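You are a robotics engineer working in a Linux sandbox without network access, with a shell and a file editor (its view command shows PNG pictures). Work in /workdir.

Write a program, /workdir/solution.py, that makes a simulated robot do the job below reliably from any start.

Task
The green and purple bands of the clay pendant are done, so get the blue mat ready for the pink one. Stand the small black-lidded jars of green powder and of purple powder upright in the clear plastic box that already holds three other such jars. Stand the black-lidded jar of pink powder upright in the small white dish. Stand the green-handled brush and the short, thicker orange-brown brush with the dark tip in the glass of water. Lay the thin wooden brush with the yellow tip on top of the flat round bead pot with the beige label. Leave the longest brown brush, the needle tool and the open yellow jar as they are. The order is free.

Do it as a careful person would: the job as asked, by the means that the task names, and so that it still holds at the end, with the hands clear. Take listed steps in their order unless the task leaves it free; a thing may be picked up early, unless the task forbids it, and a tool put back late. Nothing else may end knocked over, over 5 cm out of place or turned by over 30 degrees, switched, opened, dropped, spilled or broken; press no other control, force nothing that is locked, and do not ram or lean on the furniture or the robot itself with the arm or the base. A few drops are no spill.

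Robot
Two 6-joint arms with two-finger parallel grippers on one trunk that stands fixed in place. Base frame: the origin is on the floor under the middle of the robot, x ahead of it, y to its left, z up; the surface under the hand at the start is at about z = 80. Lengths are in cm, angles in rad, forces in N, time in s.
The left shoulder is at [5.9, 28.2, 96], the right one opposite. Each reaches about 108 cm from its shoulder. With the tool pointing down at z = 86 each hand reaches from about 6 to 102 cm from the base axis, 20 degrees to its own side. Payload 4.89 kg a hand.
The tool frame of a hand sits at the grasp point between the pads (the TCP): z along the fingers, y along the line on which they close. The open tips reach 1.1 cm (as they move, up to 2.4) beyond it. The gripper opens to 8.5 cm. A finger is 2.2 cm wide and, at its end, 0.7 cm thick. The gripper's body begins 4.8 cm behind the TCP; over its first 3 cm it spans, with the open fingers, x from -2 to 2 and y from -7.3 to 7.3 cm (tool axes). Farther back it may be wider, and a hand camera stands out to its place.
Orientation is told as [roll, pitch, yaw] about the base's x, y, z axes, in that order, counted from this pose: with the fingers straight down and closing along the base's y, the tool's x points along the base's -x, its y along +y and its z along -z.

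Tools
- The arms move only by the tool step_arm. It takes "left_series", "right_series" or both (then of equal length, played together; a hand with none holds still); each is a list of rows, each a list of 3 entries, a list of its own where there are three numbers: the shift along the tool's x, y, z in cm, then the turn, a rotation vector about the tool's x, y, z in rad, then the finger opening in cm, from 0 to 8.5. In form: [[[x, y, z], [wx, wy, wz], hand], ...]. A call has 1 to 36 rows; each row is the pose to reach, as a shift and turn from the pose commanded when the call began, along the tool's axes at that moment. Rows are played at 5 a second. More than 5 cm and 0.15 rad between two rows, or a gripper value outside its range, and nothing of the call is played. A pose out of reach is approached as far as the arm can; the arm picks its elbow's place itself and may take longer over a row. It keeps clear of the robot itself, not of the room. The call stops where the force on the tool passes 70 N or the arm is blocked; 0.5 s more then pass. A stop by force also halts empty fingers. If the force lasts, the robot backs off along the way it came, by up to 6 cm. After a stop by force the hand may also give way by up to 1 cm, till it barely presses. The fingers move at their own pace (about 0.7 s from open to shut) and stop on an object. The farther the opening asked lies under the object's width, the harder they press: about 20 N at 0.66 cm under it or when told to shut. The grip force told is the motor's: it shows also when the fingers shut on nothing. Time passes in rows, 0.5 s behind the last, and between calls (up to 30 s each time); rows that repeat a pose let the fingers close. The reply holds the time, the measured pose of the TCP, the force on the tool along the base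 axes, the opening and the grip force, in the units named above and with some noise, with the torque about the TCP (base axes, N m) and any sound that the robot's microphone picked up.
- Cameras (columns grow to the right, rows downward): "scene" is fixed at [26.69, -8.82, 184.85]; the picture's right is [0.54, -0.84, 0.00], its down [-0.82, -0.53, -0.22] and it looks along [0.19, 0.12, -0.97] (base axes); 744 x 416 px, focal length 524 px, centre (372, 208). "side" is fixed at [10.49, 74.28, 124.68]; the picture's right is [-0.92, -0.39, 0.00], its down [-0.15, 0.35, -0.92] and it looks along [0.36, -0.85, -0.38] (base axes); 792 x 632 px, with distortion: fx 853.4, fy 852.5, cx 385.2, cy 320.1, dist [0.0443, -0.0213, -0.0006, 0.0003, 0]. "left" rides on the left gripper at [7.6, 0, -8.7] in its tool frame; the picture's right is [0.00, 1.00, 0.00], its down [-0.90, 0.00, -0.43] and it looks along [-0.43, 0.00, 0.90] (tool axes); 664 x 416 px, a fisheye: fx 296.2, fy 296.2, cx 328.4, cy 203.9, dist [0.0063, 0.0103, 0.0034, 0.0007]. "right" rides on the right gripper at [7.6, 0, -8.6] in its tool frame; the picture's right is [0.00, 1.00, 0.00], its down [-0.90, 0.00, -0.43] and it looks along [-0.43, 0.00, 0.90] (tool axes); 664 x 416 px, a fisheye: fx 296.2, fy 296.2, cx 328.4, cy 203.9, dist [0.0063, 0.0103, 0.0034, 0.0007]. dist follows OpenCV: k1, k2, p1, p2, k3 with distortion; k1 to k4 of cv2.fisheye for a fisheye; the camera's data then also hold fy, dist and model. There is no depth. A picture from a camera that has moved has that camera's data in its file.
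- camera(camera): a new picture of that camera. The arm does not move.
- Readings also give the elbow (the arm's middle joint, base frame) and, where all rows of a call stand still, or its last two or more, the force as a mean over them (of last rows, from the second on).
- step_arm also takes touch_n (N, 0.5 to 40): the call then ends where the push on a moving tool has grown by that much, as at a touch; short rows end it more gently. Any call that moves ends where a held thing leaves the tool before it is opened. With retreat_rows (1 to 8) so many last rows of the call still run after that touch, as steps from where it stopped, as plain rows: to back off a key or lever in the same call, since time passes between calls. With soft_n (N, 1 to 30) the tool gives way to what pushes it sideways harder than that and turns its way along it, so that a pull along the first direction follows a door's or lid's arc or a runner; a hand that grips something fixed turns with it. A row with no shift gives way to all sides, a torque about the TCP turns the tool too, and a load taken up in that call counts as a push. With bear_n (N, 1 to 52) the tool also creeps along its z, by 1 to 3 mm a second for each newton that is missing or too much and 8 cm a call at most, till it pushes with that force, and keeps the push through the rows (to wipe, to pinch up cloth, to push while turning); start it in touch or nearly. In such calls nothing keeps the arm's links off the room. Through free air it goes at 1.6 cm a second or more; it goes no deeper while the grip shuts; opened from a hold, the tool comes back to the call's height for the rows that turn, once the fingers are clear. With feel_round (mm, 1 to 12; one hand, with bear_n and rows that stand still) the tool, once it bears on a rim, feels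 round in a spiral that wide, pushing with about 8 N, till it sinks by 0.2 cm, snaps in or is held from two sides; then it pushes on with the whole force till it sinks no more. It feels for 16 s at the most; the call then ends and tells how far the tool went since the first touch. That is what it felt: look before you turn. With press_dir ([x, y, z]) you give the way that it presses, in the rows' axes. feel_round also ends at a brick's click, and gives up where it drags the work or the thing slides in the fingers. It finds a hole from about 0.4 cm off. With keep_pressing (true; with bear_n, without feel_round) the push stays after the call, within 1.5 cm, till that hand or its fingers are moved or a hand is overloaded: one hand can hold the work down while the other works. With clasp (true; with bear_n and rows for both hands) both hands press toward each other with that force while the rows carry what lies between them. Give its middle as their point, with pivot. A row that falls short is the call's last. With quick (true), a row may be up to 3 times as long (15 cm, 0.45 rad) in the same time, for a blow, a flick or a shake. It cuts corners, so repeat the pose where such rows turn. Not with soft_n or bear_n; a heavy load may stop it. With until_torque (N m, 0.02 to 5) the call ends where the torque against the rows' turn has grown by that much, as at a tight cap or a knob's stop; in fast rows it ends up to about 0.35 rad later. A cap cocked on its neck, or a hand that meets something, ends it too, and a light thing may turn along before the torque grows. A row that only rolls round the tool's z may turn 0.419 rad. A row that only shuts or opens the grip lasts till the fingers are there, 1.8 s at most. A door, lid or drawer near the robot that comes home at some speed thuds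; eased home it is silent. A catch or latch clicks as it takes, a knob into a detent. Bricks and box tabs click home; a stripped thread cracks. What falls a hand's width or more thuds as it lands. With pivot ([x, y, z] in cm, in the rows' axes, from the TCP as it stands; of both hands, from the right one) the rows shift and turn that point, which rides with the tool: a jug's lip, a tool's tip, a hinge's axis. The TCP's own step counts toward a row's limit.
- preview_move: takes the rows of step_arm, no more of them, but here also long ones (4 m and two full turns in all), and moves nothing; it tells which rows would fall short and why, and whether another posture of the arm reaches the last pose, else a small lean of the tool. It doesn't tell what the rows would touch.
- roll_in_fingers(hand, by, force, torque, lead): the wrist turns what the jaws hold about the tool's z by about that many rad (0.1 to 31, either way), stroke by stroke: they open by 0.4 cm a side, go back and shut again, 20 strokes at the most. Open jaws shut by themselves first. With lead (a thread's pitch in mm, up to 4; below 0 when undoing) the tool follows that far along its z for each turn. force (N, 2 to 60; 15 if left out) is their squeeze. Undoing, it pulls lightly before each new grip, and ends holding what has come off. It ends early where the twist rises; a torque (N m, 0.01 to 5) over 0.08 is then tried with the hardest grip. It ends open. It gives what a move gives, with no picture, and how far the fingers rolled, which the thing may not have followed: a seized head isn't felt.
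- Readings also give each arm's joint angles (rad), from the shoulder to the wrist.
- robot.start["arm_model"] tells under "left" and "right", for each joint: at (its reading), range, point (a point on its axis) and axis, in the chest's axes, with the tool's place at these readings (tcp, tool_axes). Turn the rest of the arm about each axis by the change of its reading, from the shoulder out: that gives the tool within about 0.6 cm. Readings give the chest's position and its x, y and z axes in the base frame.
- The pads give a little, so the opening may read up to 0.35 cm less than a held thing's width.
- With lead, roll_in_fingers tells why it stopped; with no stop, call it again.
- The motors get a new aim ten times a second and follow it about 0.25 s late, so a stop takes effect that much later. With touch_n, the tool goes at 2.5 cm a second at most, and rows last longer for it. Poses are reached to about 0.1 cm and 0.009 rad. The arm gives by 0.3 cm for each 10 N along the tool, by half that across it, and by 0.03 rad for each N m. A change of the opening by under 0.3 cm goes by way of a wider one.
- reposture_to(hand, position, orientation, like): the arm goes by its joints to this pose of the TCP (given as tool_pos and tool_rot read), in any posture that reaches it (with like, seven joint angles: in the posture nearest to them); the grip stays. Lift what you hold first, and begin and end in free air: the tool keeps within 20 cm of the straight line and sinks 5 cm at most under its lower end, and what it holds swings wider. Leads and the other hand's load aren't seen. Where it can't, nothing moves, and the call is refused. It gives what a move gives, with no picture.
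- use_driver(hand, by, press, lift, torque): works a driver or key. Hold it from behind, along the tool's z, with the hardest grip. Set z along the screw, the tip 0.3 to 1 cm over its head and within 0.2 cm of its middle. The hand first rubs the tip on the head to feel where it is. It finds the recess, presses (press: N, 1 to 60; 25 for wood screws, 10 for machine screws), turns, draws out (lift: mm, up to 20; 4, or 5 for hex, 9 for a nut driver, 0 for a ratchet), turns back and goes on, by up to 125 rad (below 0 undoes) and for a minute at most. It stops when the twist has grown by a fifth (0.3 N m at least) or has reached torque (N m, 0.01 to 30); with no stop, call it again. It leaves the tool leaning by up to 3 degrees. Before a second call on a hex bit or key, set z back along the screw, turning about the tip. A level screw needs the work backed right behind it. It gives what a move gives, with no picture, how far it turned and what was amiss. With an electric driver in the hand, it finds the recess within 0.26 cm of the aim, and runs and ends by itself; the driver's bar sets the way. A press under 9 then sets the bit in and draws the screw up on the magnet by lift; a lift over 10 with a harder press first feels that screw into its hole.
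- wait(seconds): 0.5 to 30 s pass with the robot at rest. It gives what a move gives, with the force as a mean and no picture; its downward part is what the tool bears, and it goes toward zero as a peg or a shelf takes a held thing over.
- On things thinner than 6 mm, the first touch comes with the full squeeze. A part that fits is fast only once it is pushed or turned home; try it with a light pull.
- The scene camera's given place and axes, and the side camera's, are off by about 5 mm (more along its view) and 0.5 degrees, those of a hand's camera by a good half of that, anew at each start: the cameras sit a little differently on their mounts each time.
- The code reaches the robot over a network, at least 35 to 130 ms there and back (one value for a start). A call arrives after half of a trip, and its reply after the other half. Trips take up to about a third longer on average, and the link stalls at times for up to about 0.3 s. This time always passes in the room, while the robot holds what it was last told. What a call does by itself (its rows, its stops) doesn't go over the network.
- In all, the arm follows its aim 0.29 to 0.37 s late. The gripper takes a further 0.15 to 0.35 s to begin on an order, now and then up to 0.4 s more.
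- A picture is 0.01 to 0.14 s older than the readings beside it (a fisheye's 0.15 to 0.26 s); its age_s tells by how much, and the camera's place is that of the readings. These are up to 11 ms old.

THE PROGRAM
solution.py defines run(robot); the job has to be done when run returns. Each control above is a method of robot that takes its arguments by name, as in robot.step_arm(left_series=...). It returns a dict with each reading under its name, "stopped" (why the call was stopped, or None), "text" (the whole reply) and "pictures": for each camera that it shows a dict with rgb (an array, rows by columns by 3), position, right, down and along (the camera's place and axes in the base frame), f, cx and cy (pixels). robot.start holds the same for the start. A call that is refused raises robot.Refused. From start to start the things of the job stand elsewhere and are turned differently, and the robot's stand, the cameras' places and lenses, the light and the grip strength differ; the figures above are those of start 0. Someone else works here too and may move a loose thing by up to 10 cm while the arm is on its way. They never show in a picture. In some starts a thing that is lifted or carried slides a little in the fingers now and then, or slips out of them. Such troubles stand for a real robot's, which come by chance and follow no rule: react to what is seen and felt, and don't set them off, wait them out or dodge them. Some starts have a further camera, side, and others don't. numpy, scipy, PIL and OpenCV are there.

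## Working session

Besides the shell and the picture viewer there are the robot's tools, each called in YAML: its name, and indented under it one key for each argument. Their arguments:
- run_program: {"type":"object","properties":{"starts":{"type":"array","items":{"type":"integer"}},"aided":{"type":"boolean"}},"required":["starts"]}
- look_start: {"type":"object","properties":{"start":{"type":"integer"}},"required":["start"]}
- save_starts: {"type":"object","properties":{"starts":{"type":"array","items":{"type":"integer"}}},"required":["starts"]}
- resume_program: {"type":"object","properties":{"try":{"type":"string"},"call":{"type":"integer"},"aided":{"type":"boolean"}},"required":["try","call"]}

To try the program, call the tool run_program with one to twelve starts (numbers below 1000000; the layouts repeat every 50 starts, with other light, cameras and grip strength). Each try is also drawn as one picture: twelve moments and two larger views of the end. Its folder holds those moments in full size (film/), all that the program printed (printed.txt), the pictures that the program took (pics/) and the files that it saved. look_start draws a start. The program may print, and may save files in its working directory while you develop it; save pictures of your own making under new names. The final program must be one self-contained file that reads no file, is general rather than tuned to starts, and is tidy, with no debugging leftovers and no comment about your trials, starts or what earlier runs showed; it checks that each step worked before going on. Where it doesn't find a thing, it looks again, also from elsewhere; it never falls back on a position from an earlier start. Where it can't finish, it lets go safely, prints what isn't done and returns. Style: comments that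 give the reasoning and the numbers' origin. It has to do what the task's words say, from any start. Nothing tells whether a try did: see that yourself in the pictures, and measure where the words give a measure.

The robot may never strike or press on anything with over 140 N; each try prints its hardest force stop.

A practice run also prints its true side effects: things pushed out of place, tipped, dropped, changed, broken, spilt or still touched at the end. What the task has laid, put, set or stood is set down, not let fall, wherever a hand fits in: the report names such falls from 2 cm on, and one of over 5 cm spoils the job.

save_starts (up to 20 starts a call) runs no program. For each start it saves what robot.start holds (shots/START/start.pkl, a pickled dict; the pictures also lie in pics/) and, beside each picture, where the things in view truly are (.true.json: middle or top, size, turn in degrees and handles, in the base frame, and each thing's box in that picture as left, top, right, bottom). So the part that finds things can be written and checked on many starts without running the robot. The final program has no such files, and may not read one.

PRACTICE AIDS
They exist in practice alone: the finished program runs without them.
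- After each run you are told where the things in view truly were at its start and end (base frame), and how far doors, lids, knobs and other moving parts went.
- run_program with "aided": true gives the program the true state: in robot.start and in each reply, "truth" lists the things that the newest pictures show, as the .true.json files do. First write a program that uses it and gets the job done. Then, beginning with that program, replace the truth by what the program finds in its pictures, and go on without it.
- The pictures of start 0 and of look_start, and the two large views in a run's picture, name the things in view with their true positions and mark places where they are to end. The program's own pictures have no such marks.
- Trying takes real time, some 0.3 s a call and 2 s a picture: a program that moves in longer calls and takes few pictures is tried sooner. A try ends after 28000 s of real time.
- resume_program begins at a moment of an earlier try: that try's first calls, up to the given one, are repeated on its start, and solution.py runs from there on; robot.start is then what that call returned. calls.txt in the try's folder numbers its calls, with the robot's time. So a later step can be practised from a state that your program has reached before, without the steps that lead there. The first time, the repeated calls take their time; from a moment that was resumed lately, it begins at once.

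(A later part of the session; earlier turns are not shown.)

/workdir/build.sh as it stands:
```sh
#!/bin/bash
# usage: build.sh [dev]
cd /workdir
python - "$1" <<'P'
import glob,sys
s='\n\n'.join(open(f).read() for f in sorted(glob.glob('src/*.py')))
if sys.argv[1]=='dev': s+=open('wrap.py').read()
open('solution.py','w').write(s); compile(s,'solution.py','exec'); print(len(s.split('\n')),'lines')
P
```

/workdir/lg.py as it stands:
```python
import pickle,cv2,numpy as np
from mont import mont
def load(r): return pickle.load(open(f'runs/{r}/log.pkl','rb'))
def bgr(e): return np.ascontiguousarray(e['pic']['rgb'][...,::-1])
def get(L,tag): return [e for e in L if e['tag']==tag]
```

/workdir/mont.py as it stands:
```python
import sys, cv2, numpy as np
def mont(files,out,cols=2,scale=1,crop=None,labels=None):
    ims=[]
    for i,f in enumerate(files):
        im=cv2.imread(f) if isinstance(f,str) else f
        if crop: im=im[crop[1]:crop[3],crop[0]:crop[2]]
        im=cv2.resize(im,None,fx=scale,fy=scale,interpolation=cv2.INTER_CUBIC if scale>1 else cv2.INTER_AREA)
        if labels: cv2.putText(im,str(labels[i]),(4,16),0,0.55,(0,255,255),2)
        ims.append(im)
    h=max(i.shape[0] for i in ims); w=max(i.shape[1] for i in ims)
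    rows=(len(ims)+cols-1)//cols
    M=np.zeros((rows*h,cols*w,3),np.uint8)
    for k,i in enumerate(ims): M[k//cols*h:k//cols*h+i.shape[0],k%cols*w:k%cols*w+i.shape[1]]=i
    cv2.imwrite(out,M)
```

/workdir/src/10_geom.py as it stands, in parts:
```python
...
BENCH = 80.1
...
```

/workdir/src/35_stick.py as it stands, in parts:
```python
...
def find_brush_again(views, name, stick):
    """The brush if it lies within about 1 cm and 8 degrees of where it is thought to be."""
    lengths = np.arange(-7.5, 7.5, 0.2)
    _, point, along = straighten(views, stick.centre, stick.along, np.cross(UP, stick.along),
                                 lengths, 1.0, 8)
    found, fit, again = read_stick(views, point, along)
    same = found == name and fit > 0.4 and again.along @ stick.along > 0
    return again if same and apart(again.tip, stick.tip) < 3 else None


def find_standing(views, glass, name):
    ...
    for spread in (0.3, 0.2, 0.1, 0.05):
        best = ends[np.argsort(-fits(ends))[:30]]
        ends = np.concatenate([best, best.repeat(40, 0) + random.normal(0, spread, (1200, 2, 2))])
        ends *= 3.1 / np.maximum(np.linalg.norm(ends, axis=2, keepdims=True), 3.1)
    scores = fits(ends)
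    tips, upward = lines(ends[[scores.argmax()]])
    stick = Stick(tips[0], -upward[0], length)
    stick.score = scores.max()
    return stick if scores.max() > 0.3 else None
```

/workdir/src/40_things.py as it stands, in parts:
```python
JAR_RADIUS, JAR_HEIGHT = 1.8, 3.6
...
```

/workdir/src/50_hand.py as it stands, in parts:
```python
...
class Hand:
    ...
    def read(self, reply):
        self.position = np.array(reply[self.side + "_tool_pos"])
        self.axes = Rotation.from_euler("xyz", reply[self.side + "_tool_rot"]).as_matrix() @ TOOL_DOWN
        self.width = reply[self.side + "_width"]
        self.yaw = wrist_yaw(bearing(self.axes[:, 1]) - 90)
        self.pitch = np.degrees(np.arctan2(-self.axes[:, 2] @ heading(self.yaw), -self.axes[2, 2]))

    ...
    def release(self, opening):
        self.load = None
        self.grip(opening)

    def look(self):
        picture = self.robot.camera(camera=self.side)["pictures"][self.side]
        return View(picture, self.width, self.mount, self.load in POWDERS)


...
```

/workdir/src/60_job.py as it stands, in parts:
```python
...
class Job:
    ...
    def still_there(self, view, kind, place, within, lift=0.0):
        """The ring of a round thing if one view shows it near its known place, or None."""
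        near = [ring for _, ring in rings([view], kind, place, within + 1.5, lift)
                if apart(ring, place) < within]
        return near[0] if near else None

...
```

```bash
cd /workdir && cat src/40_things.py src/45_box.py src/50_hand.py
```

```text
JAR_RADIUS, JAR_HEIGHT = 1.8, 3.6
GLASS_FLOOR, DISH_FLOOR = BENCH + 0.5, BENCH + 0.4

# The plainest circle of each round thing: its radius, its height, and the share of it that has
# to show (clutter reaches about two thirds of that).
RINGS = {"jar": (1.75, BENCH + JAR_HEIGHT, 0.3), "dish": (3.55, BENCH + 2.7, 0.4),
         "glass": (3.3, BENCH + 7.6, 0.27), "bead pot": (3.0, BENCH + 1.35, 0.45)}

# The powders as they show through the side of a jar, under its lid (warm, green, rosy).
POWDERS = {"green jar": (0.07, 0.13, -0.03), "purple jar": (-0.04, -0.18, 0.07),
           "pink jar": (0.14, -0.22, 0.17), "gold jar": (0.3, 0.09, 0.1),
           "yellow jar": (0.73, 0.44, 0.13)}


def find_mat(views):
    """The four corners of the largest patch of mat blue, or None."""
    grid = Grid((60, 0), (50, 70), 0.4)
    shades, seen = tints_at(views, grid.points(BENCH))
    blue = ndimage.binary_opening((mat_blue(shades) & seen).any(0))
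    patches, count = ndimage.label(ndimage.binary_closing(blue, iterations=4))
    if count == 0:
        return None
    cells = grid.xy[patches == 1 + np.bincount(patches.ravel())[1:].argmax()]
    outline = cv2.minAreaRect(cells.astype(np.float32))
    if min(outline[1]) < 15:  # the mat measures 27 by 43 cm
        return None
    return np.array([at(corner, BENCH) for corner in cv2.boxPoints(outline)])


def top_tints(views, centre, radius):
    """The tint of a level disc in each view that shows it."""
    shades, seen = tints_at(views, disc(centre, radius))
    return np.array([np.median(s[m], 0) for s, m in zip(shades, seen) if m.any()] or [MAT_TINT])


def black_lid(views, lid):
    """A lid can mirror the lamp, so its darkest view counts. The open yellow jar is warm (1.5)."""
    tops = top_tints(views, lid, 1.3)
    return tops[:, BRIGHT].min() < -0.25 and np.median(tops[:, WARM]) < 0.8


def powder_tint(views, lid):
    """The tint of the band under a lid, from the views that see enough of the jar's side."""
    samples = []
    for view in views:
        sight = view.eye - lid
        if apart(view.eye, lid) > np.tan(np.radians(18)) * sight[2]:
            band = np.array([lid + 1.7 * heading(bearing(sight) + turn) - depth * UP
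                             for turn in range(-40, 41, 8) for depth in np.arange(2.0, 2.95, 0.15)])
            shades, seen = tints_at([view], band)
            samples.extend(shades[seen])
    return np.median(samples, 0)[:3] if len(samples) > 40 else None


def rings(views, kind, centre, half, lift=0.0):
    radius, z, least = RINGS[kind]
    return circles(views, Grid(centre, np.add(half, radius)), radius, z + lift, least)


def find_jars(views, centre, half, wanted):
    """The lids of upright jars by the names in `wanted`; each lid goes to one name at most."""
    lids = [(lid, powder_tint(views, lid)) for _, lid in rings(views, "jar", centre, half)
            if black_lid(views, lid)]
    lids = [(lid, tint) for lid, tint in lids if tint is not None]
    if not lids:
        return {}
    misfit = np.array([[contrast(tint, powder) for powder in POWDERS.values()] for _, tint in lids])
    names = list(POWDERS)
    return {names[column]: lids[row][0] for row, column in zip(*optimize.linear_sum_assignment(misfit ** 2))
            if names[column] in wanted and misfit[row, column] < 0.2}


def find_round(views, kind, centre, half):
    """The dish, the glass or the bead pot within `half` of a place, or None."""
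    for _, place in rings(views, kind, centre, half):
        tint = np.median(top_tints(views, place, 2.4), 0)
        # The beige label comes to 0.67; the glitter pot and the dish to under 0.3.
        if kind != "bead pot" or tint[WARM] + tint[GREEN] > 0.45:
            return place
    return None
BOX_RIM, BOX_HALF = BENCH + 3.55, np.array([8.18, 6.18])  # measured in the pictures
BOX_FLOOR_HALF = BOX_HALF - 0.55  # the walls are thin and lean out a little


def jar_clusters(views, mat_centre):
    """Where the box may be: it hardly shows from afar, but its black jars do, on bright steel."""
    grid = Grid(mat_centre, 60, 0.4)
    shades, seen = fuse(views, grid.points(BENCH + 2))
    light = np.clip(shades[..., BRIGHT], -0.8, 0.5)
    grey = seen & ~mat_blue(shades) & (np.abs(shades[..., ROSY]) < 0.3)
    steel = blur(np.where(grey, light, -0.8), 1.0 / grid.cell)
    around = np.percentile([grid.sample(steel, grid.xy + 8 * heading(angle)[:2], -0.8)
                            for angle in range(0, 360, 20)], 15, axis=0)
    score = around - blur(np.where(grey, light, 0.5), 2.0 / grid.cell)
    return [at(place, BOX_RIM) for _, place in peaks(score, grid, 6.0, 0.1, most=4)]


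class Box:
    """The clear box: its middle, the heading of its long side, and the room that is left in it."""

    LEVELS = BENCH + np.array([1.0, 1.9, 2.8])  # where the jars in it are looked for

    def __init__(self, centre, angle, views):
        self.centre, self.angle = centre, angle
        self.grid = Grid(centre, 11)
        # A point is empty if any view shows bare steel through it. What is left when the
        # views have carved out all such points are the jars.
        steel, black, seen = np.moveaxis([self.sort_out(view) for view in views], 0, 1)
        inside = self.inside(self.grid.xy)
        self.lids = (black | ~seen).all(0) & seen.any(0) & (inside > 0)
        taken = ndimage.binary_opening(~steel.any(0).all(0) & (inside > 0), iterations=3)
        taken = signed_distance(signed_distance(taken) < 12) < -12  # fills gaps of up to 2.4 cm
        self.filled = taken.sum() * self.grid.cell ** 2
        self.room = np.minimum(signed_distance(taken) * self.grid.cell, inside)

    def inside(self, points):
        """How far points are from the nearest wall; below 0 outside."""
        axes = np.array([heading(self.angle)[:2], heading(self.angle + 90)[:2]])
        return (BOX_FLOOR_HALF - np.abs((points[..., :2] - self.centre[:2]) @ axes.T)).min(-1)

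    def sort_out(self, view):
        """Where a view shows the steel under the box (or its glare), black, and anything at all."""
        (shades,), (seen,) = tints_at([view], np.stack([self.grid.points(z) for z in self.LEVELS]))
        floor = shades[seen & (self.inside(self.grid.xy) > 0)]
        if len(floor) < 18000:  # with under a third of the floor, the jars could pass for it
            return np.zeros((3, *seen.shape), bool)
        order = np.argsort(floor[:, BRIGHT])
        plain = np.median(floor[order[int(0.35 * len(order)):int(0.6 * len(order))]], 0)
        change = np.stack([blur(level, 1.5) for level in shades]) - plain
        silver = (change[..., WARM] < -0.1) & (change[..., BRIGHT] < 0)
        steel = ~silver & (change[..., ROSY] < 0.15) & (change[..., BRIGHT] > -0.25)
        return np.array([steel & seen, (change[..., BRIGHT] < -0.7) & seen, seen])

    def unmoved(self, view):
        """Whether the black lids in the box still hide the steel where they did."""
        steel, _, seen = self.sort_out(view)
        return (steel & self.lids).sum() <= 0.06 * (seen & self.lids).sum()

    def free_spot(self, another_to_come):
        """The place and the hand's yaw that leave the most room round the jar and the fingers."""
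        places = Grid(self.centre, 9, 0.3).xy.reshape(-1, 2)
        places = places[self.grid.sample(self.room, places, -1) > JAR_RADIUS]
        if not len(places):
            return None
        yaws = wrap(self.angle + np.arange(0, 180, 15), 180)
        # The outer faces of the fingers, at the height of the rim, when they have let go.
        fingers = places[:, None, None] + np.array(
            [[(x * heading(yaw) + y * heading(yaw + 90))[:2] for x in (-1.1, 0, 1.1) for y in (-3.2, 3.2)]
             for yaw in yaws])
        margin = np.minimum(self.grid.sample(self.room, places)[:, None] - JAR_RADIUS,
                            self.grid.sample(self.room, fingers, -3).min(-1))
        turn = margin.argmax(1)
        margin, fingers = margin.max(1), fingers[np.arange(len(places)), turn]
        value = margin
        if another_to_come:
            gaps = np.minimum(np.linalg.norm(places[:, None] - places, axis=2) - 2 * JAR_RADIUS,
                              np.linalg.norm(places[:, None, None] - fingers, axis=3).min(2) - JAR_RADIUS)
            value = np.minimum(margin, np.minimum(gaps, margin).max(1)) + 0.1 * margin
        best = value.argmax()
        self.margin = margin[best], value[best]
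        return (places[best], yaws[turn[best]]) if margin[best] > -0.3 else None

    def bar(self, place):
        """Marks a place at which something unseen was felt."""
        self.room = np.minimum(self.room, np.linalg.norm(self.grid.xy - place[:2], axis=2) - 0.5)


def signed_distance(mask):
    return ndimage.distance_transform_edt(~mask) - ndimage.distance_transform_edt(mask)


def find_box(views, near):
    """The box with the rim's rectangle round a place and with jars in it, or None."""
    grid = Grid(near, 19)
    field, count = edges(views, grid, BOX_RIM)
    field /= np.maximum(count, 2)
    run = np.linspace(-0.85, 0.85, 25)[:, None]  # the corners are rounded

    def search(middles, angles, smoothing):
        best = (-np.inf, None, None)
        for angle in angles:
            halves = BOX_HALF[:, None] * [heading(angle)[:2], heading(angle + 90)[:2]]
            facing = blur((field * np.exp(-2j * np.radians(angle))).real, smoothing)
            sides = np.array([sign * grid.sample(facing, middles[:, None] + end * halves[i]
                                                 + run * halves[1 - i]).mean(1)
                              for i, sign in ((0, 1), (1, -1)) for end in (1, -1)])
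            score = (sides.mean(0) + sides.min(0)) / 2  # all four sides have to show
            if score.max() > best[0]:
                best = score.max(), middles[score.argmax()], angle
        return best

    _, centre, angle = search(Grid(near, 6.5, 0.3).xy.reshape(-1, 2), np.arange(0, 180, 3), 2.0)
    score, centre, angle = search(Grid(centre, 0.5, 0.05).xy.reshape(-1, 2),
                                  angle + np.arange(-3, 3.1, 0.5), 0.5)
    box = Box(at(centre, BOX_RIM), angle, views)
    box.score = score
    # The rim scores about 0.38, and three jars cover about 40 square cm.
    return box if score > 0.18 and 20 < box.filled < 110 else None
class Trouble(Exception):
    """A step did not go as planned; the reason is the message."""


class Missing(Trouble):
    """A thing has been looked for everywhere in vain."""


def wrist_yaw(yaw):
    """The wrist turns 175 degrees each way from the arm's own heading, about 35 over the mat."""
    return wrap(yaw - 35) + 35


class Hand:
    """Moves one gripper between poses that are given as position, yaw and pitch."""

    def __init__(self, robot, side):
        self.robot, self.side = robot, side
        self.mount = np.zeros(6)
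        self.opening = 8.5
        self.load = None  # the name of the thing between the fingers
        self.read(robot.start)

    def read(self, reply):
        self.position = np.array(reply[self.side + "_tool_pos"])
        self.axes = Rotation.from_euler("xyz", reply[self.side + "_tool_rot"]).as_matrix() @ TOOL_DOWN
        self.width = reply[self.side + "_width"]
        self.yaw = wrist_yaw(bearing(self.axes[:, 1]) - 90)
        self.pitch = np.degrees(np.arctan2(-self.axes[:, 2] @ heading(self.yaw), -self.axes[2, 2]))

    def row(self, pose):
        """Rows count from the measured pose, so each move also corrects the last one's error."""
        turn = Rotation.from_matrix(self.axes.T @ tool_axes(*pose[3:])).as_rotvec()
        return [((pose[:3] - self.position) @ self.axes).tolist(), turn.tolist(), self.opening]

    def play(self, rows, **options):
        """Plays rows and tells whether a touch ended them."""
        reply = self.robot.step_arm(**{self.side + "_series": rows}, **options)
        self.read(reply)
        stopped = reply["stopped"] or ""
        if self.load and ("left the tool" in stopped or not holds(self.load, self.width)):
            self.load = None
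            raise Trouble("it slipped out of the fingers")
        if stopped and "as much as was asked" not in stopped:
            raise Trouble(stopped)
        return bool(stopped)

    def move(self, position=None, yaw=None, pitch=None, opening=None, pace=3.5, touch=None):
        """Goes straight to a pose at up to `pace` cm a row; tells whether it met `touch` N."""
        start = np.r_[self.position, self.yaw, self.pitch]
        goal = np.r_[self.position if position is None else position,
                     self.yaw if yaw is None else yaw, self.pitch if pitch is None else pitch]
        self.opening = self.opening if opening is None else opening
        way = goal - start
        # Rows may differ by 0.15 rad (8.6 degrees); easing makes the middle ones 1.3 times as long.
        count = int(1 + 1.3 * max(np.linalg.norm(way[:3]) / pace, np.linalg.norm(way[3:]) / 7.8))
        if count > 28:
            return any(self.move(pose[:3], *pose[3:], pace=pace, touch=touch)
                       for pose in (start + way / 2, goal))
        shares = np.minimum(np.arange(1, count + 2) / count, 1)
        shares -= 0.3 * np.sin(2 * np.pi * shares) / (2 * np.pi)
        touched = self.play([self.row(start + share * way) for share in shares],
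                            **({"touch_n": touch} if touch else {}))
        miss = goal - np.r_[self.position, self.yaw, self.pitch]
        if not touched and (np.linalg.norm(miss[:3]) > 1.2 or np.abs(miss[3:]).max() > 4):
            raise Trouble("the arm did not get there")
        return touched

    def rise(self, z):
        if self.position[2] < z - 0.3:
            self.move(at(self.position, z))

    def grip(self, opening, sink=0.0):
        self.opening = opening
        self.play([[[0, 0, sink], [0, 0, 0], opening]] * 4)

    def release(self, opening):
        self.load = None
        self.grip(opening)

    def look(self):
        picture = self.robot.camera(camera=self.side)["pictures"][self.side]
        return View(picture, self.width, self.mount, self.load in POWDERS)


def holds(name, width):
    """Whether an opening fits the thing: jars read 3.6 cm, brushes 0.4 to 0.6, nothing 0.02."""
    return 3.1 < width < 4.2 if name in POWDERS else 0.15 < width < 1.0


def outline(position, yaw, pitch, opening):
    """Spheres (x, y, z, radius) that cover the gripper, after the data sheet."""
    tip, side = tip_reach(opening), opening / 2
    spheres = np.array([(x, end * y, z, radius) for end in (-1, 1) for x, y, z, radius in (
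        (-0.7, side + 0.4, tip - 0.5, 0.5), (0.7, side + 0.4, tip - 0.5, 0.5),  # fingertips
        (0, side + 1.0, tip - 2.5, 1.2), (0, side + 2.4, tip - 5.0, 1.8),  # fingers and links
        (0, 5.0, -6.5, 2.3), (0, 0, -8.5, 4.0), (0, 0, -15.0, 5.5),  # body and wrist
        (7.6, 0, -10.5, 3.2))])  # camera
    return np.column_stack([position + spheres[:, :3] @ tool_axes(yaw, pitch).T, spheres[:, 3]])


def clearance(spheres, posts):
    """The least gap between spheres and upright cylinders (x, y, top, radius)."""
    if not len(posts):
        return np.inf
    beside = np.linalg.norm(spheres[:, None, :2] - posts[:, :2], axis=2) - posts[:, 3]
    above = spheres[:, None, 2] - posts[:, 2]
    gaps = np.hypot(np.maximum(beside, 0), np.maximum(above, 0)) + np.minimum(np.maximum(beside, above), 0)
    return (gaps - spheres[:, 3:]).min()
```

```bash
cd /workdir && cat src/60_job.py; cat wrap.py
```

```text
# What goes where. The jars go first, while nothing tall stands in the glass; the brush on the
# pot goes last, because it only rests there and would lie across the other brushes.
GOALS = {"green jar": "box", "purple jar": "box", "pink jar": "dish",
         "short brush": "glass", "green brush": "glass", "yellow-tipped brush": "bead pot"}

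PARKED = {"left": (45, 58, 110), "right": (45, -50, 110)}  # beside the robot, out of the pictures
CLUTTER = BENCH + 5.5  # nothing that lies about between the mat and the box is taller
TRAVEL = BENCH + 16  # an empty hand's fingertips pass well over the glass at this height
JAR_GRIP = 0.9  # the TCP over a lid's top: the pads cover the lid and stay above the dish's rim
BRUSH_GRIP = 2.1  # the TCP over a brush's axis when the fingertips touch the mat
STEEP = 66  # a brush goes into the glass at this slope; let go, it leans at about 52 degrees


class Job:
    def __init__(self, robot):
        self.robot = robot
        self.hand, self.observer = Hand(robot, "right"), Hand(robot, "left")
        self.mat = None  # its corners
        self.box = None
        self.places = {}  # the rings of the round things
        self.lying, self.standing = {}, {}  # the brushes on the bench and in the glass
        self.put = {}  # where each jar was set down
        self.taken = None  # the pose in which the load was gripped
        self.reach = None  # how far the tip of a held brush is from the fingers
        self.views = []  # the latest views in which something was recognised
        self.looks = 0

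    # Getting about

    def posts(self, without=None):
        """What is known to stand up from the bench, as upright cylinders (x, y, top, radius)."""
        posts = [(*place, RINGS.get(name, RINGS["jar"])[0] + 0.1)
                 for name, place in self.places.items() if name != without]
        posts += [(*point, 0.5) for brush in self.standing.values()
                  for point in brush.behind_tip(np.arange(8.0, brush.length + 1, 1.0)) + 0.5 * UP]
        return np.array(posts).reshape(-1, 4)

    def ceiling(self, start, end, reach):
        """The top of the tallest thing within `reach` of a straight way."""
        way = np.linspace(start[:2], end[:2], 40)
        return max([CLUTTER] + [top for x, y, top, radius in self.posts()
                                if np.linalg.norm(way - (x, y), axis=1).min() < radius + reach])

    def travel(self, position, yaw, pitch=0.0, opening=None):
        """Up, across and down. A load goes only as high as it must, in case it slips."""
        hand = self.hand
        if hand.load in POWDERS:  # it hangs 4.5 cm under the TCP; the fingers are 4 cm to each side
            level = self.ceiling(hand.position, position, 5.5) + 5.5
        elif hand.load:  # a brush sweeps up to 13 cm round the TCP
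            level = self.ceiling(hand.position, position, 14) + 4
        else:
            level = max(TRAVEL, self.ceiling(hand.position, position, 12) + 5)
        hand.rise(level)
        hand.move(at(position, max(level, position[2])), yaw, pitch, opening)
        if position[2] < level - 0.3:
            hand.move(position)

    def park(self, hand):
        if apart(hand.position, PARKED[hand.side]) > 2:
            hand.rise(BENCH + 24)
            hand.move(PARKED[hand.side], 0, 0)

    # Looking

    def look_at(self, target, yaw, pitch):
        level = max(TRAVEL, self.ceiling(target, target, 25) + 6)
        lens = tool_axes(yaw, pitch) @ LENS_IN_TOOL
        # The part of the picture that the fingers leave free is centred 13 degrees ahead of
        # the fingers' direction.
        back = (level + lens[2] - BENCH) * np.tan(np.radians(13 - pitch))
        self.travel(at(target - back * heading(yaw) - lens, level), yaw, pitch,
                    None if self.hand.load else 8.5)
        return self.hand.look()

    def sides(self):
        """Three yaws to look from; they change from look to look, and glare and cover with them."""
        self.looks += 1
        yaws = np.array([-85, 0, 85]) + (0, 25, -25)[self.looks % 3]
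        return yaws if self.hand.yaw < 0 else yaws[::-1]

    def look_round(self, target):
        """Three views of a place. A load stays level; an empty hand tilts to see jars' sides."""
        return [self.look_at(target, yaw, 0 if self.hand.load else -8) for yaw in self.sides()]

    def survey(self):
        """Looks at both halves of the mat from three sides, each at another tilt."""
        self.park(self.observer)
        corners = self.mat
        length = max(corners[1] - corners[0], corners[2] - corners[1], key=np.linalg.norm)
        halves = sorted((corners.mean(0) + end * 0.22 * length for end in (-1, 1)),
                        key=lambda half: apart(half, self.hand.position))
        return [self.look_at(half, yaw, 0 if self.hand.load else pitch)
                for half, pitches in zip(halves, ((-12, 20, 2), (20, -12, 2)))
                for yaw, pitch in zip(self.sides(), pitches)]

    def recognise(self, views, names, centre=None):
        """Looks for the named things within 15 cm of `centre`, or else on and round the mat."""
        half = 15
        if centre is None:
            centre, half = self.mat.mean(0), np.ptp(self.mat[:, :2], axis=0) / 2 + 9
        found = {name: find_round(views, name, centre, half) for name in names if name in RINGS}
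        if set(names) & set(POWDERS):
            found.update(find_jars(views, centre, half, names))
        found = {name: place for name, place in found.items() if place is not None}
        self.places.update(found)
        if set(names) & set(BRUSHES):
            brushes = {name: brush for name, brush in find_brushes(views, centre, half).items()
                       if name in names}
            self.lying.update(brushes)
            found.update(brushes)
        self.views = views
        return found

    def search(self, name, near=None):
        """Finds a thing anew: round the place given, and then twice over the whole mat."""
        self.places.pop(name, None)
        self.lying.pop(name, None)
        if near is not None and self.recognise(self.look_round(near), [name], near):
            return
        if not any(self.recognise(self.survey(), [name]) for _ in range(2)):
            raise Missing(f"the {name} is not to be seen")

    def search_box(self, guesses):
        for guess in guesses:
            box = find_box(self.look_round(guess), guess)
            if box is not None:
                self.box = box
                return True
        return False

    def scene(self):
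        return View(self.robot.camera(camera="scene")["pictures"]["scene"])

    def relocate_box(self):
        if self.box is not None and self.search_box([self.box.centre]):
            return
        views = self.survey() + [self.scene()]
        if not self.search_box(jar_clusters(views, self.mat.mean(0))):
            raise Missing("the box is not to be seen")

    def get_bearings(self):
        """Finds the mat, sets the hand camera right on it, and finds everything else."""
        views = [View(self.robot.start["pictures"][hand.side], hand.width)
                 for hand in (self.hand, self.observer)]
        self.park(self.observer)
        self.park(self.hand)
        scene = self.scene()
        self.mat = find_mat(views + [scene])
        if self.mat is None:
            for ahead, aside in itertools.product((45, 70), (-30, 0, 30)):
                self.hand.move((ahead, aside, BENCH + 32), 0, 0)
                views.append(self.hand.look())
            self.mat = find_mat(views)
        if self.mat is None:
            raise Missing("the blue mat is not to be seen")
        views = self.survey()
        self.hand.mount = calibrate(views, self.mat.mean(0))
        self.recognise(views, [*GOALS, "dish", "glass", "bead pot"])
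        self.search_box(jar_clusters(views + [scene], self.mat.mean(0)))

    def still_there(self, view, kind, place, within, lift=0.0):
        """The ring of a round thing if one view shows it near its known place, or None."""
        near = [ring for _, ring in rings([view], kind, place, within + 1.5, lift)
                if apart(ring, place) < within]
        return near[0] if near else None

    # Taking

    def descend(self, position):
        """Goes down through what should be free air, feeling for anything that is not."""
        if self.hand.move(position, pace=1.0, touch=5):
            raise Trouble("something is in the way")

    def hold(self, name):
        if not holds(name, self.hand.width):
            raise Trouble("the fingers missed it")
        self.hand.load = name
        self.taken = self.hand.position, self.hand.yaw

    def take_jar(self, name):
        hand, lid = self.hand, self.places[name]
        posts = self.posts(without=name)
        yaw = max(range(-90, 91, 15), key=lambda yaw: min(
            clearance(outline(lid + JAR_GRIP * UP, yaw, 0, 5.5), posts), 2.0) - abs(yaw) / 300)
        self.travel(lid + 6.5 * UP, yaw, opening=5.5)
        lid = self.still_there(hand.look(), "jar", lid, 1.2, lid[2] - RINGS["jar"][1])
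        if lid is None:
            raise Trouble("it is no longer where it was")
        hand.move(lid + 4.0 * UP)
        self.descend(lid + JAR_GRIP * UP)
        hand.grip(2.5)
        self.hold(name)
        del self.places[name]

    def grip_point(self, view, brush, wanted):
        """How far behind the tip to grip: near `wanted`, with bare mat under both fingertips."""
        across, posts = np.cross(UP, brush.along), self.posts()
        yaw = bearing(brush.along)

        def worth(distance):
            point = brush.behind_tip(distance)
            shades, seen = fuse([view], strip(at(point, BENCH), brush.along, across, np.linspace(-1.3, 1.3, 14),
                                              np.r_[-1.9:-0.75:0.2, 0.9:2.0:0.2]))
            gap = clearance(outline(point + BRUSH_GRIP * UP, yaw, 0, 1.8), posts)
            return 5 * (mat_blue(shades) | ~seen).mean() + min(gap, 1.0) - 0.1 * abs(distance - wanted)

        return max(wanted + np.arange(-1.5, 1.6, 0.5), key=worth)

    def take_brush(self, name):
        """Grips a brush with the camera on the side of its butt."""
        hand, brush = self.hand, self.lying[name]
        # For the glass, 11.5 cm from the tip keeps the fingers over the 7 cm deep rim.
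        wanted = 11.5 if GOALS[name] == "glass" else brush.length / 2
        self.travel(at(brush.behind_tip(wanted), BENCH + 10.5), wrist_yaw(bearing(brush.along)), opening=5)
        view = hand.look()
        brush = find_brush_again([view], name, brush)
        if brush is None:
            raise Trouble("it is no longer where it was")
        self.reach = self.grip_point(view, brush, wanted)
        point = brush.behind_tip(self.reach)
        hand.move(point + 6.5 * UP, wrist_yaw(bearing(brush.along)), opening=1.8)
        self.descend(point + (BRUSH_GRIP + 0.6) * UP)
        # So thin a thing is only held well with the fingertips right down on the mat.
        hand.move(point + (BRUSH_GRIP - 0.5) * UP, pace=0.3, touch=4)
        hand.grip(0.0)
        self.hold(name)
        del self.lying[name]
        # The glass widens upward, so an end that lies close to it is first drawn away.
        if "glass" in self.places:
            for end, way in ((brush.tip, -1), (brush.behind_tip(brush.length), 1)):
                short = RINGS["glass"][0] + 1.3 - apart(end, self.places["glass"])
                if short > 0:
                    hand.move(hand.position + way * short * brush.along + 0.3 * UP, pace=1.0)

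    # Setting down

    def lower_onto(self, position):
        """Lowers the load till it is borne; False if that happens over 1.3 cm too early."""
        if self.hand.move(position + 1.3 * UP, pace=1.0, touch=3):
            return False
        self.hand.move(position - 0.8 * UP, pace=0.3, touch=2.5)
        return True

    def into_box(self, name):
        hand, checked = self.hand, False
        for _ in range(4):
            another = any(goal == "box" and other != name and other not in self.put
                          for other, goal in GOALS.items())
            spot = self.box.free_spot(another)
            if spot is None:
                raise Trouble("the box has no room for it")
            place, yaw = at(spot[0], BENCH + JAR_HEIGHT + JAR_GRIP), spot[1]
            self.travel(place + 6.5 * UP, yaw)
            if not checked and not self.box.unmoved(hand.look()):
                before = self.box.centre
                self.relocate_box()
                checked = apart(before, self.box.centre) < 0.5
            elif self.lower_onto(place):
                return self.let_jar_go(name)
            else:
                self.box.bar(place)
        raise Trouble("it does not get down into the box")

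    def hover_over(self, goal, yaw, beyond, z):
        """Brings the load over a round goal, and finds that once more from there."""
        for _ in range(3):
            place = self.places[goal]
            self.travel(at(place + beyond * heading(yaw), z), yaw)
            ring = self.still_there(self.hand.look(), goal, place, 1.2)
            if ring is not None:
                self.places[goal] = ring
                return ring
            self.search(goal, place)
        raise Trouble(f"the {goal} does not show under the hand")

    def into_dish(self, name):
        posts = self.posts(without="dish")
        over = at(self.places["dish"], DISH_FLOOR + JAR_HEIGHT + JAR_GRIP)
        yaw = max(range(-90, 91, 15), key=lambda yaw: min(
            clearance(outline(over, yaw, 0, 4.4), posts), 2.0) - abs(yaw) / 300)
        # From 3 cm beyond the dish, the jar in the hand hides little of its rim.
        dish = self.hover_over("dish", yaw, 3.0, BENCH + 11)
        place = at(dish, over[2])
        self.hand.move(place + 4.5 * UP)
        if not self.lower_onto(place):
            raise Trouble("it does not get down into the dish")
        self.let_jar_go(name)

    def let_jar_go(self, name):
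        self.put[name] = self.hand.position - JAR_GRIP * UP
        self.hand.release(4.4)

    def onto_pot(self, name):
        hand = self.hand
        pot = self.hover_over("bead pot", hand.yaw, 0.0, BENCH + 11)
        # The brush overhangs the pot by 7 cm at each end; those ends go over bare mat.
        grid = Grid(pot, 12, 0.2)
        shades, seen = fuse(self.views, grid.points(BENCH + 1))
        taken = seen & ~mat_blue(shades) & (np.linalg.norm(grid.xy - pot[:2], axis=2) > 4)
        room = np.minimum(ndimage.distance_transform_edt(~taken) * grid.cell, 1.5)
        ends, posts = np.r_[-10.5:-4:0.5, 4.5:11:0.5][:, None], self.posts(without="bead pot")

        def worth(yaw):
            points = pot + ends * heading(yaw) + 0.3 * UP
            gap = min(clearance(np.column_stack([points, np.full(len(points), 0.3)]), posts),
                      clearance(outline(pot + 2.4 * UP, yaw, 0, 2), posts))
            return grid.sample(room, points).mean() + min(gap, 1.0) - abs(yaw - hand.yaw) / 1000

        yaw = max(range(-85, 130, 5), key=worth)
        length = brush_length(name)
        place = pot + (length / 2 - self.reach) * heading(yaw) + (BRUSH_GRIP + 0.3) * UP
        self.travel(place + 3 * UP, yaw)
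        if not self.lower_onto(place):
            raise Trouble("it does not get down onto the pot")
        self.put[name] = Stick(pot + length / 2 * heading(yaw) + 0.3 * UP, heading(yaw), length)
        hand.release(2.0)

    def glass_pose(self, glass):
        """The yaw and the tip's place on the floor that keep brush and hand clear of the rest."""
        posts = self.posts(without="glass")
        posts = posts[posts[:, 3] > 0.5]
        others = np.array([point for brush in self.standing.values()
                           for point in brush.behind_tip(np.arange(0, brush.length, 0.3))]).reshape(-1, 3)

        def worth(pose):
            yaw, tip = pose
            upward = tool_axes(yaw, STEEP)[:, 0]
            spheres = outline(tip - tool_axes(yaw, STEEP) @ (-self.reach, 0, BRUSH_GRIP), yaw, STEEP, 2.5)
            gap = min(clearance(spheres, posts), 1.0)
            shaft = [(*(tip + length * upward), 0.35) for length in np.arange(0, 18, 0.3)]
            if len(others):
                spheres = np.vstack([spheres, shaft])
                gaps = np.linalg.norm(spheres[:, None, :3] - others, axis=2) - spheres[:, 3:] - 0.35
                gap = min(gap, gaps.min())
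            # Leaning toward the robot, the handles are out of the way of the rest of the job.
            return min(gap, 0.7) - abs(yaw) / 200 - 0.1 * apart(tip, glass)

        return max(((yaw, at(glass + 1.3 * heading(yaw) + aside * heading(yaw + 90), GLASS_FLOOR + 0.2))
                    for yaw in range(-40, 41, 10) for aside in np.arange(-1.2, 1.3, 0.3)), key=worth)

    def into_glass(self, name):
        hand = self.hand
        yaw, floor = self.glass_pose(self.places["glass"])
        floor -= self.places["glass"]
        axes = tool_axes(yaw, STEEP)
        to_tip = axes @ (-self.reach, 0, BRUSH_GRIP)
        # The tip enters in the middle of the rim, and moves to its place on the way down.
        entry = floor @ axes[:, 1] * axes[:, 1] + 2.5 * UP
        glass = self.hover_over("glass", yaw, 1.0, (self.places["glass"] + entry - to_tip)[2])
        floor, entry = glass + floor, glass + entry
        hand.move(entry - to_tip, yaw, STEEP)
        # The other hand looks from the side at how the brush really sits in the fingers.
        lens = tool_axes(yaw - 90, -42) @ LENS_IN_TOOL
        self.observer.move(at(glass + 30 * heading(yaw + 90) - 3 * heading(yaw), BENCH + 33) - lens,
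                           yaw - 90, -42)
        view = self.observer.look()
        grip = hand.position + BRUSH_GRIP * hand.axes[:, 2]
        plain, point, along = straighten([view], grip, -hand.axes[:, 0], hand.axes[:, 2],
                                         np.r_[-5.5:-2:0.2, 2:8.5:0.2], 0.8, 30)
        if plain > 0.35:
            to_tip = point + self.reach * along - hand.position
        hand.move(entry - to_tip)
        if not hand.move(floor - to_tip + 1.2 * UP, pace=1.0, touch=2):
            hand.move(floor - to_tip - 2.0 * UP, pace=0.3, touch=2)
        if (hand.position + to_tip)[2] > GLASS_FLOOR + 3.5:
            raise Trouble("it does not get down into the glass")
        self.observer.look()
        hand.release(2.5)
        self.standing[name] = Stick(floor + 1.2 * heading(yaw), -tool_axes(yaw, 55)[:, 0], brush_length(name))
        hand.move(hand.position - 6 * hand.axes[:, 2])
        self.park(self.observer)
        hand.rise(BENCH + 22)
        hand.move(pitch=0)

    # Checking

    def in_place(self, name, views):
        """Whether the views show a thing where it belongs."""
        goal = GOALS[name]
        if goal == "box":
            lids = [lid for _, lid in rings(views, "jar", self.box.centre, 9)
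                    if name in self.put and apart(lid, self.put[name]) < 1.8 and black_lid(views, lid)]
            return bool(lids) and self.box.inside(lids[0]) > 1.0
        if not self.recognise(views, [goal], self.places[goal]):
            return False
        place = self.places[goal]
        if goal == "dish":
            lid = self.still_there_in(views, place)
            return lid is not None
        if goal == "glass":
            self.standing.pop(name, None)
            brush = find_standing(views, place, name)
            if brush is not None:
                self.standing[name] = brush
            return brush is not None
        brush = find_brush_again(views, name, self.put[name]) if name in self.put else None
        return brush is not None and apart(brush.centre, place) < 2.5

    def still_there_in(self, views, dish):
        lids = [lid for _, lid in rings(views, "jar", dish, 3, DISH_FLOOR - BENCH)
                if apart(lid, dish) < 1.6 and black_lid(views, lid)]
        return lids[0] if lids else None

    def inspect(self, goal):
        """Looks at a goal from three sides and tells which of its things are in place."""
        centre = self.box.centre if goal == "box" else self.places[goal]
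        views = self.look_round(centre)
        if goal == "box":
            self.box = find_box(views, centre) or self.box
        return {name for name in GOALS if GOALS[name] == goal and self.in_place(name, views)}

    # The job

    def let_go(self):
        """Sets a load back down where it was taken, and brings the hand up into free air."""
        hand = self.hand
        self.park(self.observer)
        try:
            if hand.pitch > 45:
                hand.rise(BENCH + 23)
                hand.move(pitch=0)
            if hand.load:
                position, yaw = self.taken
                self.travel(position + 4 * UP, yaw)
                self.lower_onto(position)
        except Trouble as trouble:
            print(f"While letting go: {trouble}.")
        if hand.position[2] < BENCH + 7:
            hand.release(4.6 if hand.width > 1.9 else 1.8)
        hand.load = None
        hand.rise(TRAVEL)

    def carry_out(self, name):
        goal = GOALS[name]
        if goal == "box" and self.box is None:
            self.relocate_box()
        if goal == "bead pot" or (goal != "box" and goal not in self.places):
            self.search(goal, self.places.get(goal))
        (self.take_jar if name in POWDERS else self.take_brush)(name)
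        {"box": self.into_box, "dish": self.into_dish, "glass": self.into_glass,
         "bead pot": self.onto_pot}[goal](name)

    def persist(self, name):
        """Does one step until the pictures show it done; each new attempt finds the thing anew."""
        near = None
        for _ in range(6):
            try:
                if near is not None or not (name in self.places or name in self.lying):
                    self.search(name, near)
                self.carry_out(name)
                if name in self.inspect(GOALS[name]):
                    return True
                raise Trouble(f"it does not show at the {GOALS[name]}")
            except (Trouble, self.robot.Refused) as trouble:
                print(f"The {name}: {trouble}.")
                near = at(self.hand.position, BENCH)
                self.let_go()
                if isinstance(trouble, Missing):
                    break
        return False


def run(robot):
    job = Job(robot)
    undone = list(GOALS)
    try:
        job.get_bearings()
        undone = [name for name in GOALS if not job.persist(name)]
        job.park(job.hand)
    except (Trouble, robot.Refused) as trouble:
        print(f"Stopped: {trouble}.")
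    for name in undone:
        print(f"Not done: the {name} is not at the {GOALS[name]}.")


# ---- development logging ----
import pickle as _pk, time as _tm, traceback as _tb
_LOG=[]; _T={}; _OUT=[]; _CTX=[]
def _n(*a):
    with np.printoptions(precision=2,suppress=True,linewidth=220): _OUT.append('  '*len(_CTX)+' '.join(str(x) for x in a))
def _s(x):
    with np.printoptions(precision=2,suppress=True,linewidth=220):
        if isinstance(x,Stick): return f'Stick(c={x.centre} tip={x.tip} yaw={bearing(x.along):.1f} el={np.degrees(np.arcsin(-x.along[2])):.0f} {getattr(x,"score","")})'
        if isinstance(x,Box): return f'Box({x.centre} {x.angle} score={getattr(x,"score",0):.2f} filled={x.filled:.0f})'
        if isinstance(x,View): return f'v{getattr(x,"no","")}'
        if isinstance(x,np.ndarray) and x.size>12: return '..'
        if isinstance(x,dict): return '{'+', '.join(f'{k}: {_s(v)}' for k,v in x.items())+'}'
        if isinstance(x,(list,tuple,set)): return '['+' '.join(_s(v) for v in x)+']'
        if isinstance(x,(float,np.floating)): return f'{x:.2f}'
        if isinstance(x,(Job,Hand)): return ''
        return str(x).replace('\n','')
def _trace(owner,name,quiet=False):
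    f=globals()[name] if owner is None else getattr(owner,name)
    def g(*a,**k):
        if not quiet: _n('>',name,_s(a))
        _CTX.append(name); t=_tm.process_time()
        try: r=f(*a,**k)
        except Exception as e:
            _CTX.pop(); _n('!',name,repr(e)); raise
        _CTX.pop()
        if quiet or r is not None: _n('=',name,_s(a) if quiet else '','->',_s(r),f'({_tm.process_time()-t:.1f}s)')
        return r
    if owner is None: globals()[name]=g
    else: setattr(owner,name,g)
for _k in 'persist search take_jar take_brush into_box into_dish into_glass onto_pot inspect let_go relocate_box search_box right_jar'.split():
    if hasattr(Job,_k): _trace(Job,_k)
for _k in 'still_there grip_point glass_pose in_place'.split():
    if hasattr(Job,_k): _trace(Job,_k,True)
for _k in 'unmoved free_spot'.split(): _trace(Box,_k,True)
for _k in 'find_mat calibrate jar_clusters find_box find_jars find_round find_brush_again find_standing read_stick straighten rings find_toppled'.split():
    if _k in globals(): _trace(None,_k,True)
class _Robot:
    def __init__(s,r): s.r=r; s.start=r.start; s.Refused=r.Refused; s.n=0; s.truth(r.start)
    def truth(s,r):
        for t in r.get('truth') or []:
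            key=t['name']+('' if 'centre' in t else ' top'); o=_T.get(key); p=lambda t:np.array(t.get('centre',t.get('top')))
            if not any(k in t['name'] for k in('lid','stamp','scrap','top')) and 'centre' in t and o is not None and (np.linalg.norm(p(o)-p(t))>0.15 or abs((o.get('tilt') or 0)-(t.get('tilt') or 0))>2): _n('TRUTH',t['name'],p(t),'yaw',t.get('yaw'),'tilt',t.get('tilt'))
            _T[key]=t
    def step_arm(s,**k):
        r=s.r.step_arm(**k); s.n+=1; h='left' if 'left_series' in k else 'right'
        _n(f'#{s.n}',h[0],'t',r['t'],r[h+'_tool_pos'],np.round(np.degrees(r[h+'_tool_rot'][1:]),0),'w',r[h+'_width'],'F',r[h+'_force'],k.get('touch_n',''),(r['stopped'] or '').replace('the force on the tool changed by as much as was asked','TOUCH').replace('stopped in row','').replace('(right hand)','').split(';')[0][:75],' '.join(l for l in r['text'].split('\n') if 'sound' in l or 'hear' in l))
        s.truth(r); return r
    def camera(s,camera):
        r=s.r.camera(camera=camera); s.n+=1; s.truth(r); s.pic=r['pictures'][camera]
        if camera=='scene': _LOG.append(dict(tag='scene',cam=camera,pic=s.pic,truth=dict(_T),n=s.n))
        return r
    def __getattr__(s,k):
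        s.n+=1; return getattr(s.r,k)
_look=Hand.look
def _lookd(h):
    v=_look(h); v.no=len(_LOG)
    _LOG.append(dict(tag='/'.join(_CTX),cam=h.side,pic=h.robot.pic,truth=dict(_T),w=h.width,mount=h.mount,jar=h.load in POWDERS,n=h.robot.n,pos=h.position,axes=h.axes)); _n('view',v.no,h.side)
    return v
Hand.look=_lookd
_run=run
def run(robot):
    try: _run(_Robot(robot))
    except Exception: _n(_tb.format_exc()); raise
    finally:
        _pk.dump(_LOG,open('log.pkl','wb')); open('trace.txt','w').write('\n'.join(_OUT)+'\n')
```

View /workdir/start0/pics/000_scene.png

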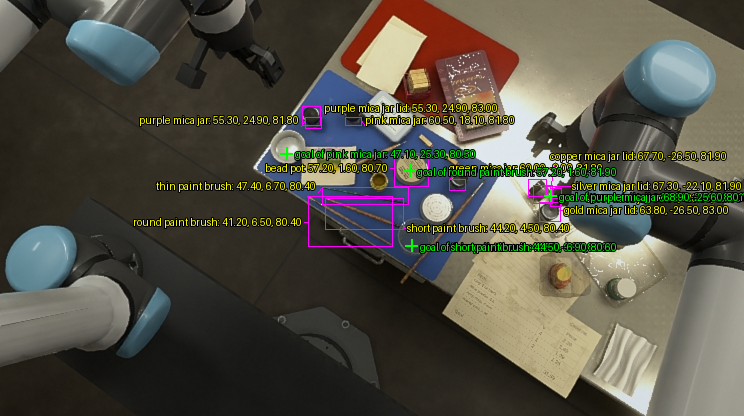

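```bash
cd /workdir && ls; cat dev.py; cat tf.sh; cat stats.py; ls runs 2>/dev/null | tail; ls -d */ 
```

```text
build.sh
dev.py
lg.py
mont.py
pics
runs
shots
solution.py
src
start0
stats.py
tf.sh
tr.py
v
wrap.py
import glob,pickle,sys,time
for f in sorted(glob.glob('/workdir/src/[1-4]*.py')): exec(compile(open(f).read(),f,'exec'))
from mont import mont
from lg import load,get,bgr
def V(e,mount=None):
    c=e['cam']; t=e['tag']
    if 'w' in e: w=e['w']
    elif c in('scene','side'): w=None
    elif c=='left' or t in('survey','box'): w=8.5
    elif 'jar' in t: w=3.6 if ('goal' in t or 'held' in t) else 4.4 if 'done' in t else 5.5
    else: w=1.6 if t.startswith(('over ','near ')) else 2 if t.startswith(('done','final')) else 0.5
    return View(e['pic'],w,mount,w==3.6)
def u8(rgb): return np.ascontiguousarray(np.clip(rgb,0,255).astype(np.uint8)[...,::-1])
def TP(e,n): t=e['truth'][n]; return np.array(t.get('centre',t.get('top')))
def survey(r):
    L=load(r); M=TP(L[0],'bead pot')+[-3.7,5.7,0]
    vs={'left':[V(e) for e in get(L,'lsurvey')],'right':[V(e) for e in get(L,'survey')]}
    m={h:calibrate(vs[h],M) for h in vs}
    return L,M,vs,m
def fused(views,grid,z):
    c=[v.colours(grid.points(z)) for v in views]
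    a=np.stack([np.where(s[...,None],r,np.nan) for r,s in c])
    import warnings
    with warnings.catch_warnings():
        warnings.simplefilter('ignore'); return np.nan_to_num(np.nanmedian(a,0))
import os
def csurvey(r):
    f=f'/workdir/v/{r}.mount'
    if os.path.exists(f):
        m=pickle.load(open(f,'rb')); L=load(r); M=TP(L[0],'bead pot')+[-3.7,5.7,0]
        return L,M,{'left':[V(e,m['left']) for e in get(L,'lsurvey')],'right':[V(e,m['right']) for e in get(L,'survey')]},m
    x=survey(r); pickle.dump(x[3],open(f,'wb')); return x
np.set_printoptions(precision=2,suppress=True,linewidth=200)

def W(e,mount=None): return View(e['pic'],e.get('w'),e.get('mount') if mount is None else mount,e.get('jar',False))
def T3(L,i,n):
    T=L[i]['truth']; t=T.get(n) or T.get(n+' top'); return np.array(t.get('centre',t.get('top')))
def trace(r): return open(f'runs/{r}/trace.txt').read().split('\n')
def loadm(r):
    L=load(r); m=[e['mount'] for e in L if e['cam']=='right'][-1]
    return L,[W(e,m if e['cam']=='right' else None) for e in L]
#!/bin/bash
# tf.sh run from-pattern lines
grep -v "read_stick\|straighten \[\[v1 \|= rings\|= find_round\|^ *view" runs/$1/trace.txt | grep -A$3 -m1 "$2" | sed 's/^ *//' | cut -c1-${4:-170}
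import sys,glob,re
from dev import *
NM={'green jar':'green mica jar','purple jar':'purple mica jar','pink jar':'pink mica jar','short brush':'short paint brush','green brush':'thin paint brush','yellow-tipped brush':'round paint brush'}
for d in sorted(glob.glob('runs/'+sys.argv[1]+'*'),key=lambda d:(d[:8],int(d.split('start')[1]))):
    r=d[5:]; t=open(d+'/trace.txt').read()
    cal=re.search(r'calibrate.*-> (\[.*?\])',t).group(1)
    box=re.findall(r'find_box.*-> (?:Box\(.*?\] (\S+) score=(\S+) filled=(\d+)|None)',t)
    st=re.findall(r'find_standing.*-> (?:Stick.*el=\d+ (\S{4})|None)',t)
    sl=re.findall(r'straighten \[\[v\d+\] \[[^\]]*\] \[[^\]]*\] \[[^\]]*\] \.\. 0.80 30\] -> \[(\S+)',t)
    rs=re.findall(r'read_stick \[\[v\d+\] .*-> \[(\S+).*? (\d\.\d\d) ',t)
    print(r,cal,'box',' '.join('/'.join(b) for b in box),'stand',' '.join(x or '-' for x in st),'inhand',' '.join(sl),'again',' '.join(b for a,b in rs))
    if len(sys.argv)>2:
        L=load(r); out=[]
        for e in L:
            if e['cam']=='right' and ('into_' in e['tag'] or 'onto_' in e['tag']) and e['truth']:
                best=min((n for n in NM.values() if n in e['truth']),key=lambda n:np.linalg.norm(np.array(e['truth'][n]['centre'])-e['pos']))
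                T=e['truth'][best]; out.append(f"{best[:5]} {(np.array(T['centre'])-e['pos'])@e['axes']} t{T['tilt']}")
        print('    ',' | '.join(out))
006_start0
007_start0
008_start1
008_start2
008_start3
008_start4
008_start5
008_start6
008_start7
008_start8
pics/
runs/
shots/
src/
start0/
v/
```

```bash
cd /workdir && python - <<'P'
import glob,json,collections
z=collections.defaultdict(set)
for f in glob.glob('shots/*/pics/*.true.json')+glob.glob('shots/*/*.true.json'):
    d=json.load(open(f))
    d=d if isinstance(d,list) else d.get('things',d)
    for t in d:
        p=t.get('centre') or t.get('top')
        z[t['name']+(' c' if 'centre' in t else ' top')].add(round(p[2],1))
for k,v in sorted(z.items()): print(k,sorted(v))
P
python - <<'P'
import re
p='/workdir/src/40_things.py'; s=open(p).read()
s=s.replace('''RINGS = {"jar": (1.75, BENCH + JAR_HEIGHT, 0.3), "dish": (3.55, BENCH + 2.7, 0.4),
         "glass": (3.3, BENCH + 7.6, 0.27), "bead pot": (3.0, BENCH + 1.35, 0.45)}''','''RINGS = {"jar": (1.73, BENCH + JAR_HEIGHT, 0.3), "dish": (3.6, BENCH + 2.7, 0.4),
         "glass": (3.42, BENCH + 7.6, 0.27), "bead pot": (3.0, BENCH + 1.45, 0.45)}''')
open(p,'w').write(s)
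p='/workdir/src/35_stick.py'; s=open(p).read()
s=s.replace("scores.max() > 0.3 else","scores.max() > 0.48 else").replace("found == name and fit > 0.4 and","found == name and fit > 0.3 and")
open(p,'w').write(s)
p='/workdir/src/60_job.py'; s=open(p).read()
s=s.replace("""        self.observer.look()
        hand.release(2.5)""","""        self.still_there(hand.look(), "glass", glass, 1.2)
        hand.release(2.5)""")
open(p,'w').write(s)
P
./build.sh dev
```

```text
bead pot c [80.7]
black ink pad lid c [81.2]
brush water glass c [83.9]
clay scrap c [83.2, 83.9, 84.6]
clear pigment box top [80.1]
clear plastic bag c [84.5]
copper mica jar lid c [81.9]
glitter pot c [80.6]
glitter pot lid c [80.9]
gold mica jar c [81.8]
gold mica jar lid c [83.0]
green mica jar c [81.8]
green mica jar lid c [83.0]
letter stamp c [80.5, 85.1]
long paint brush c [80.5]
mixing dish c [81.5]
mixing dish top [80.5]
needle tool c [80.5]
oval clay pendant c [80.3]
paper scrap c [80.3]
pink mica jar c [81.8]
pink mica jar lid c [83.0]
plain card c [80.4, 80.7]
purple mica jar c [81.8]
purple mica jar lid c [83.0]
round paint brush c [80.4]
short paint brush c [80.4]
silver mica jar c [81.9]
silver mica jar lid c [81.9]
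thin paint brush c [80.4]
water cup top [80.6, 80.7]
1350 lines
```

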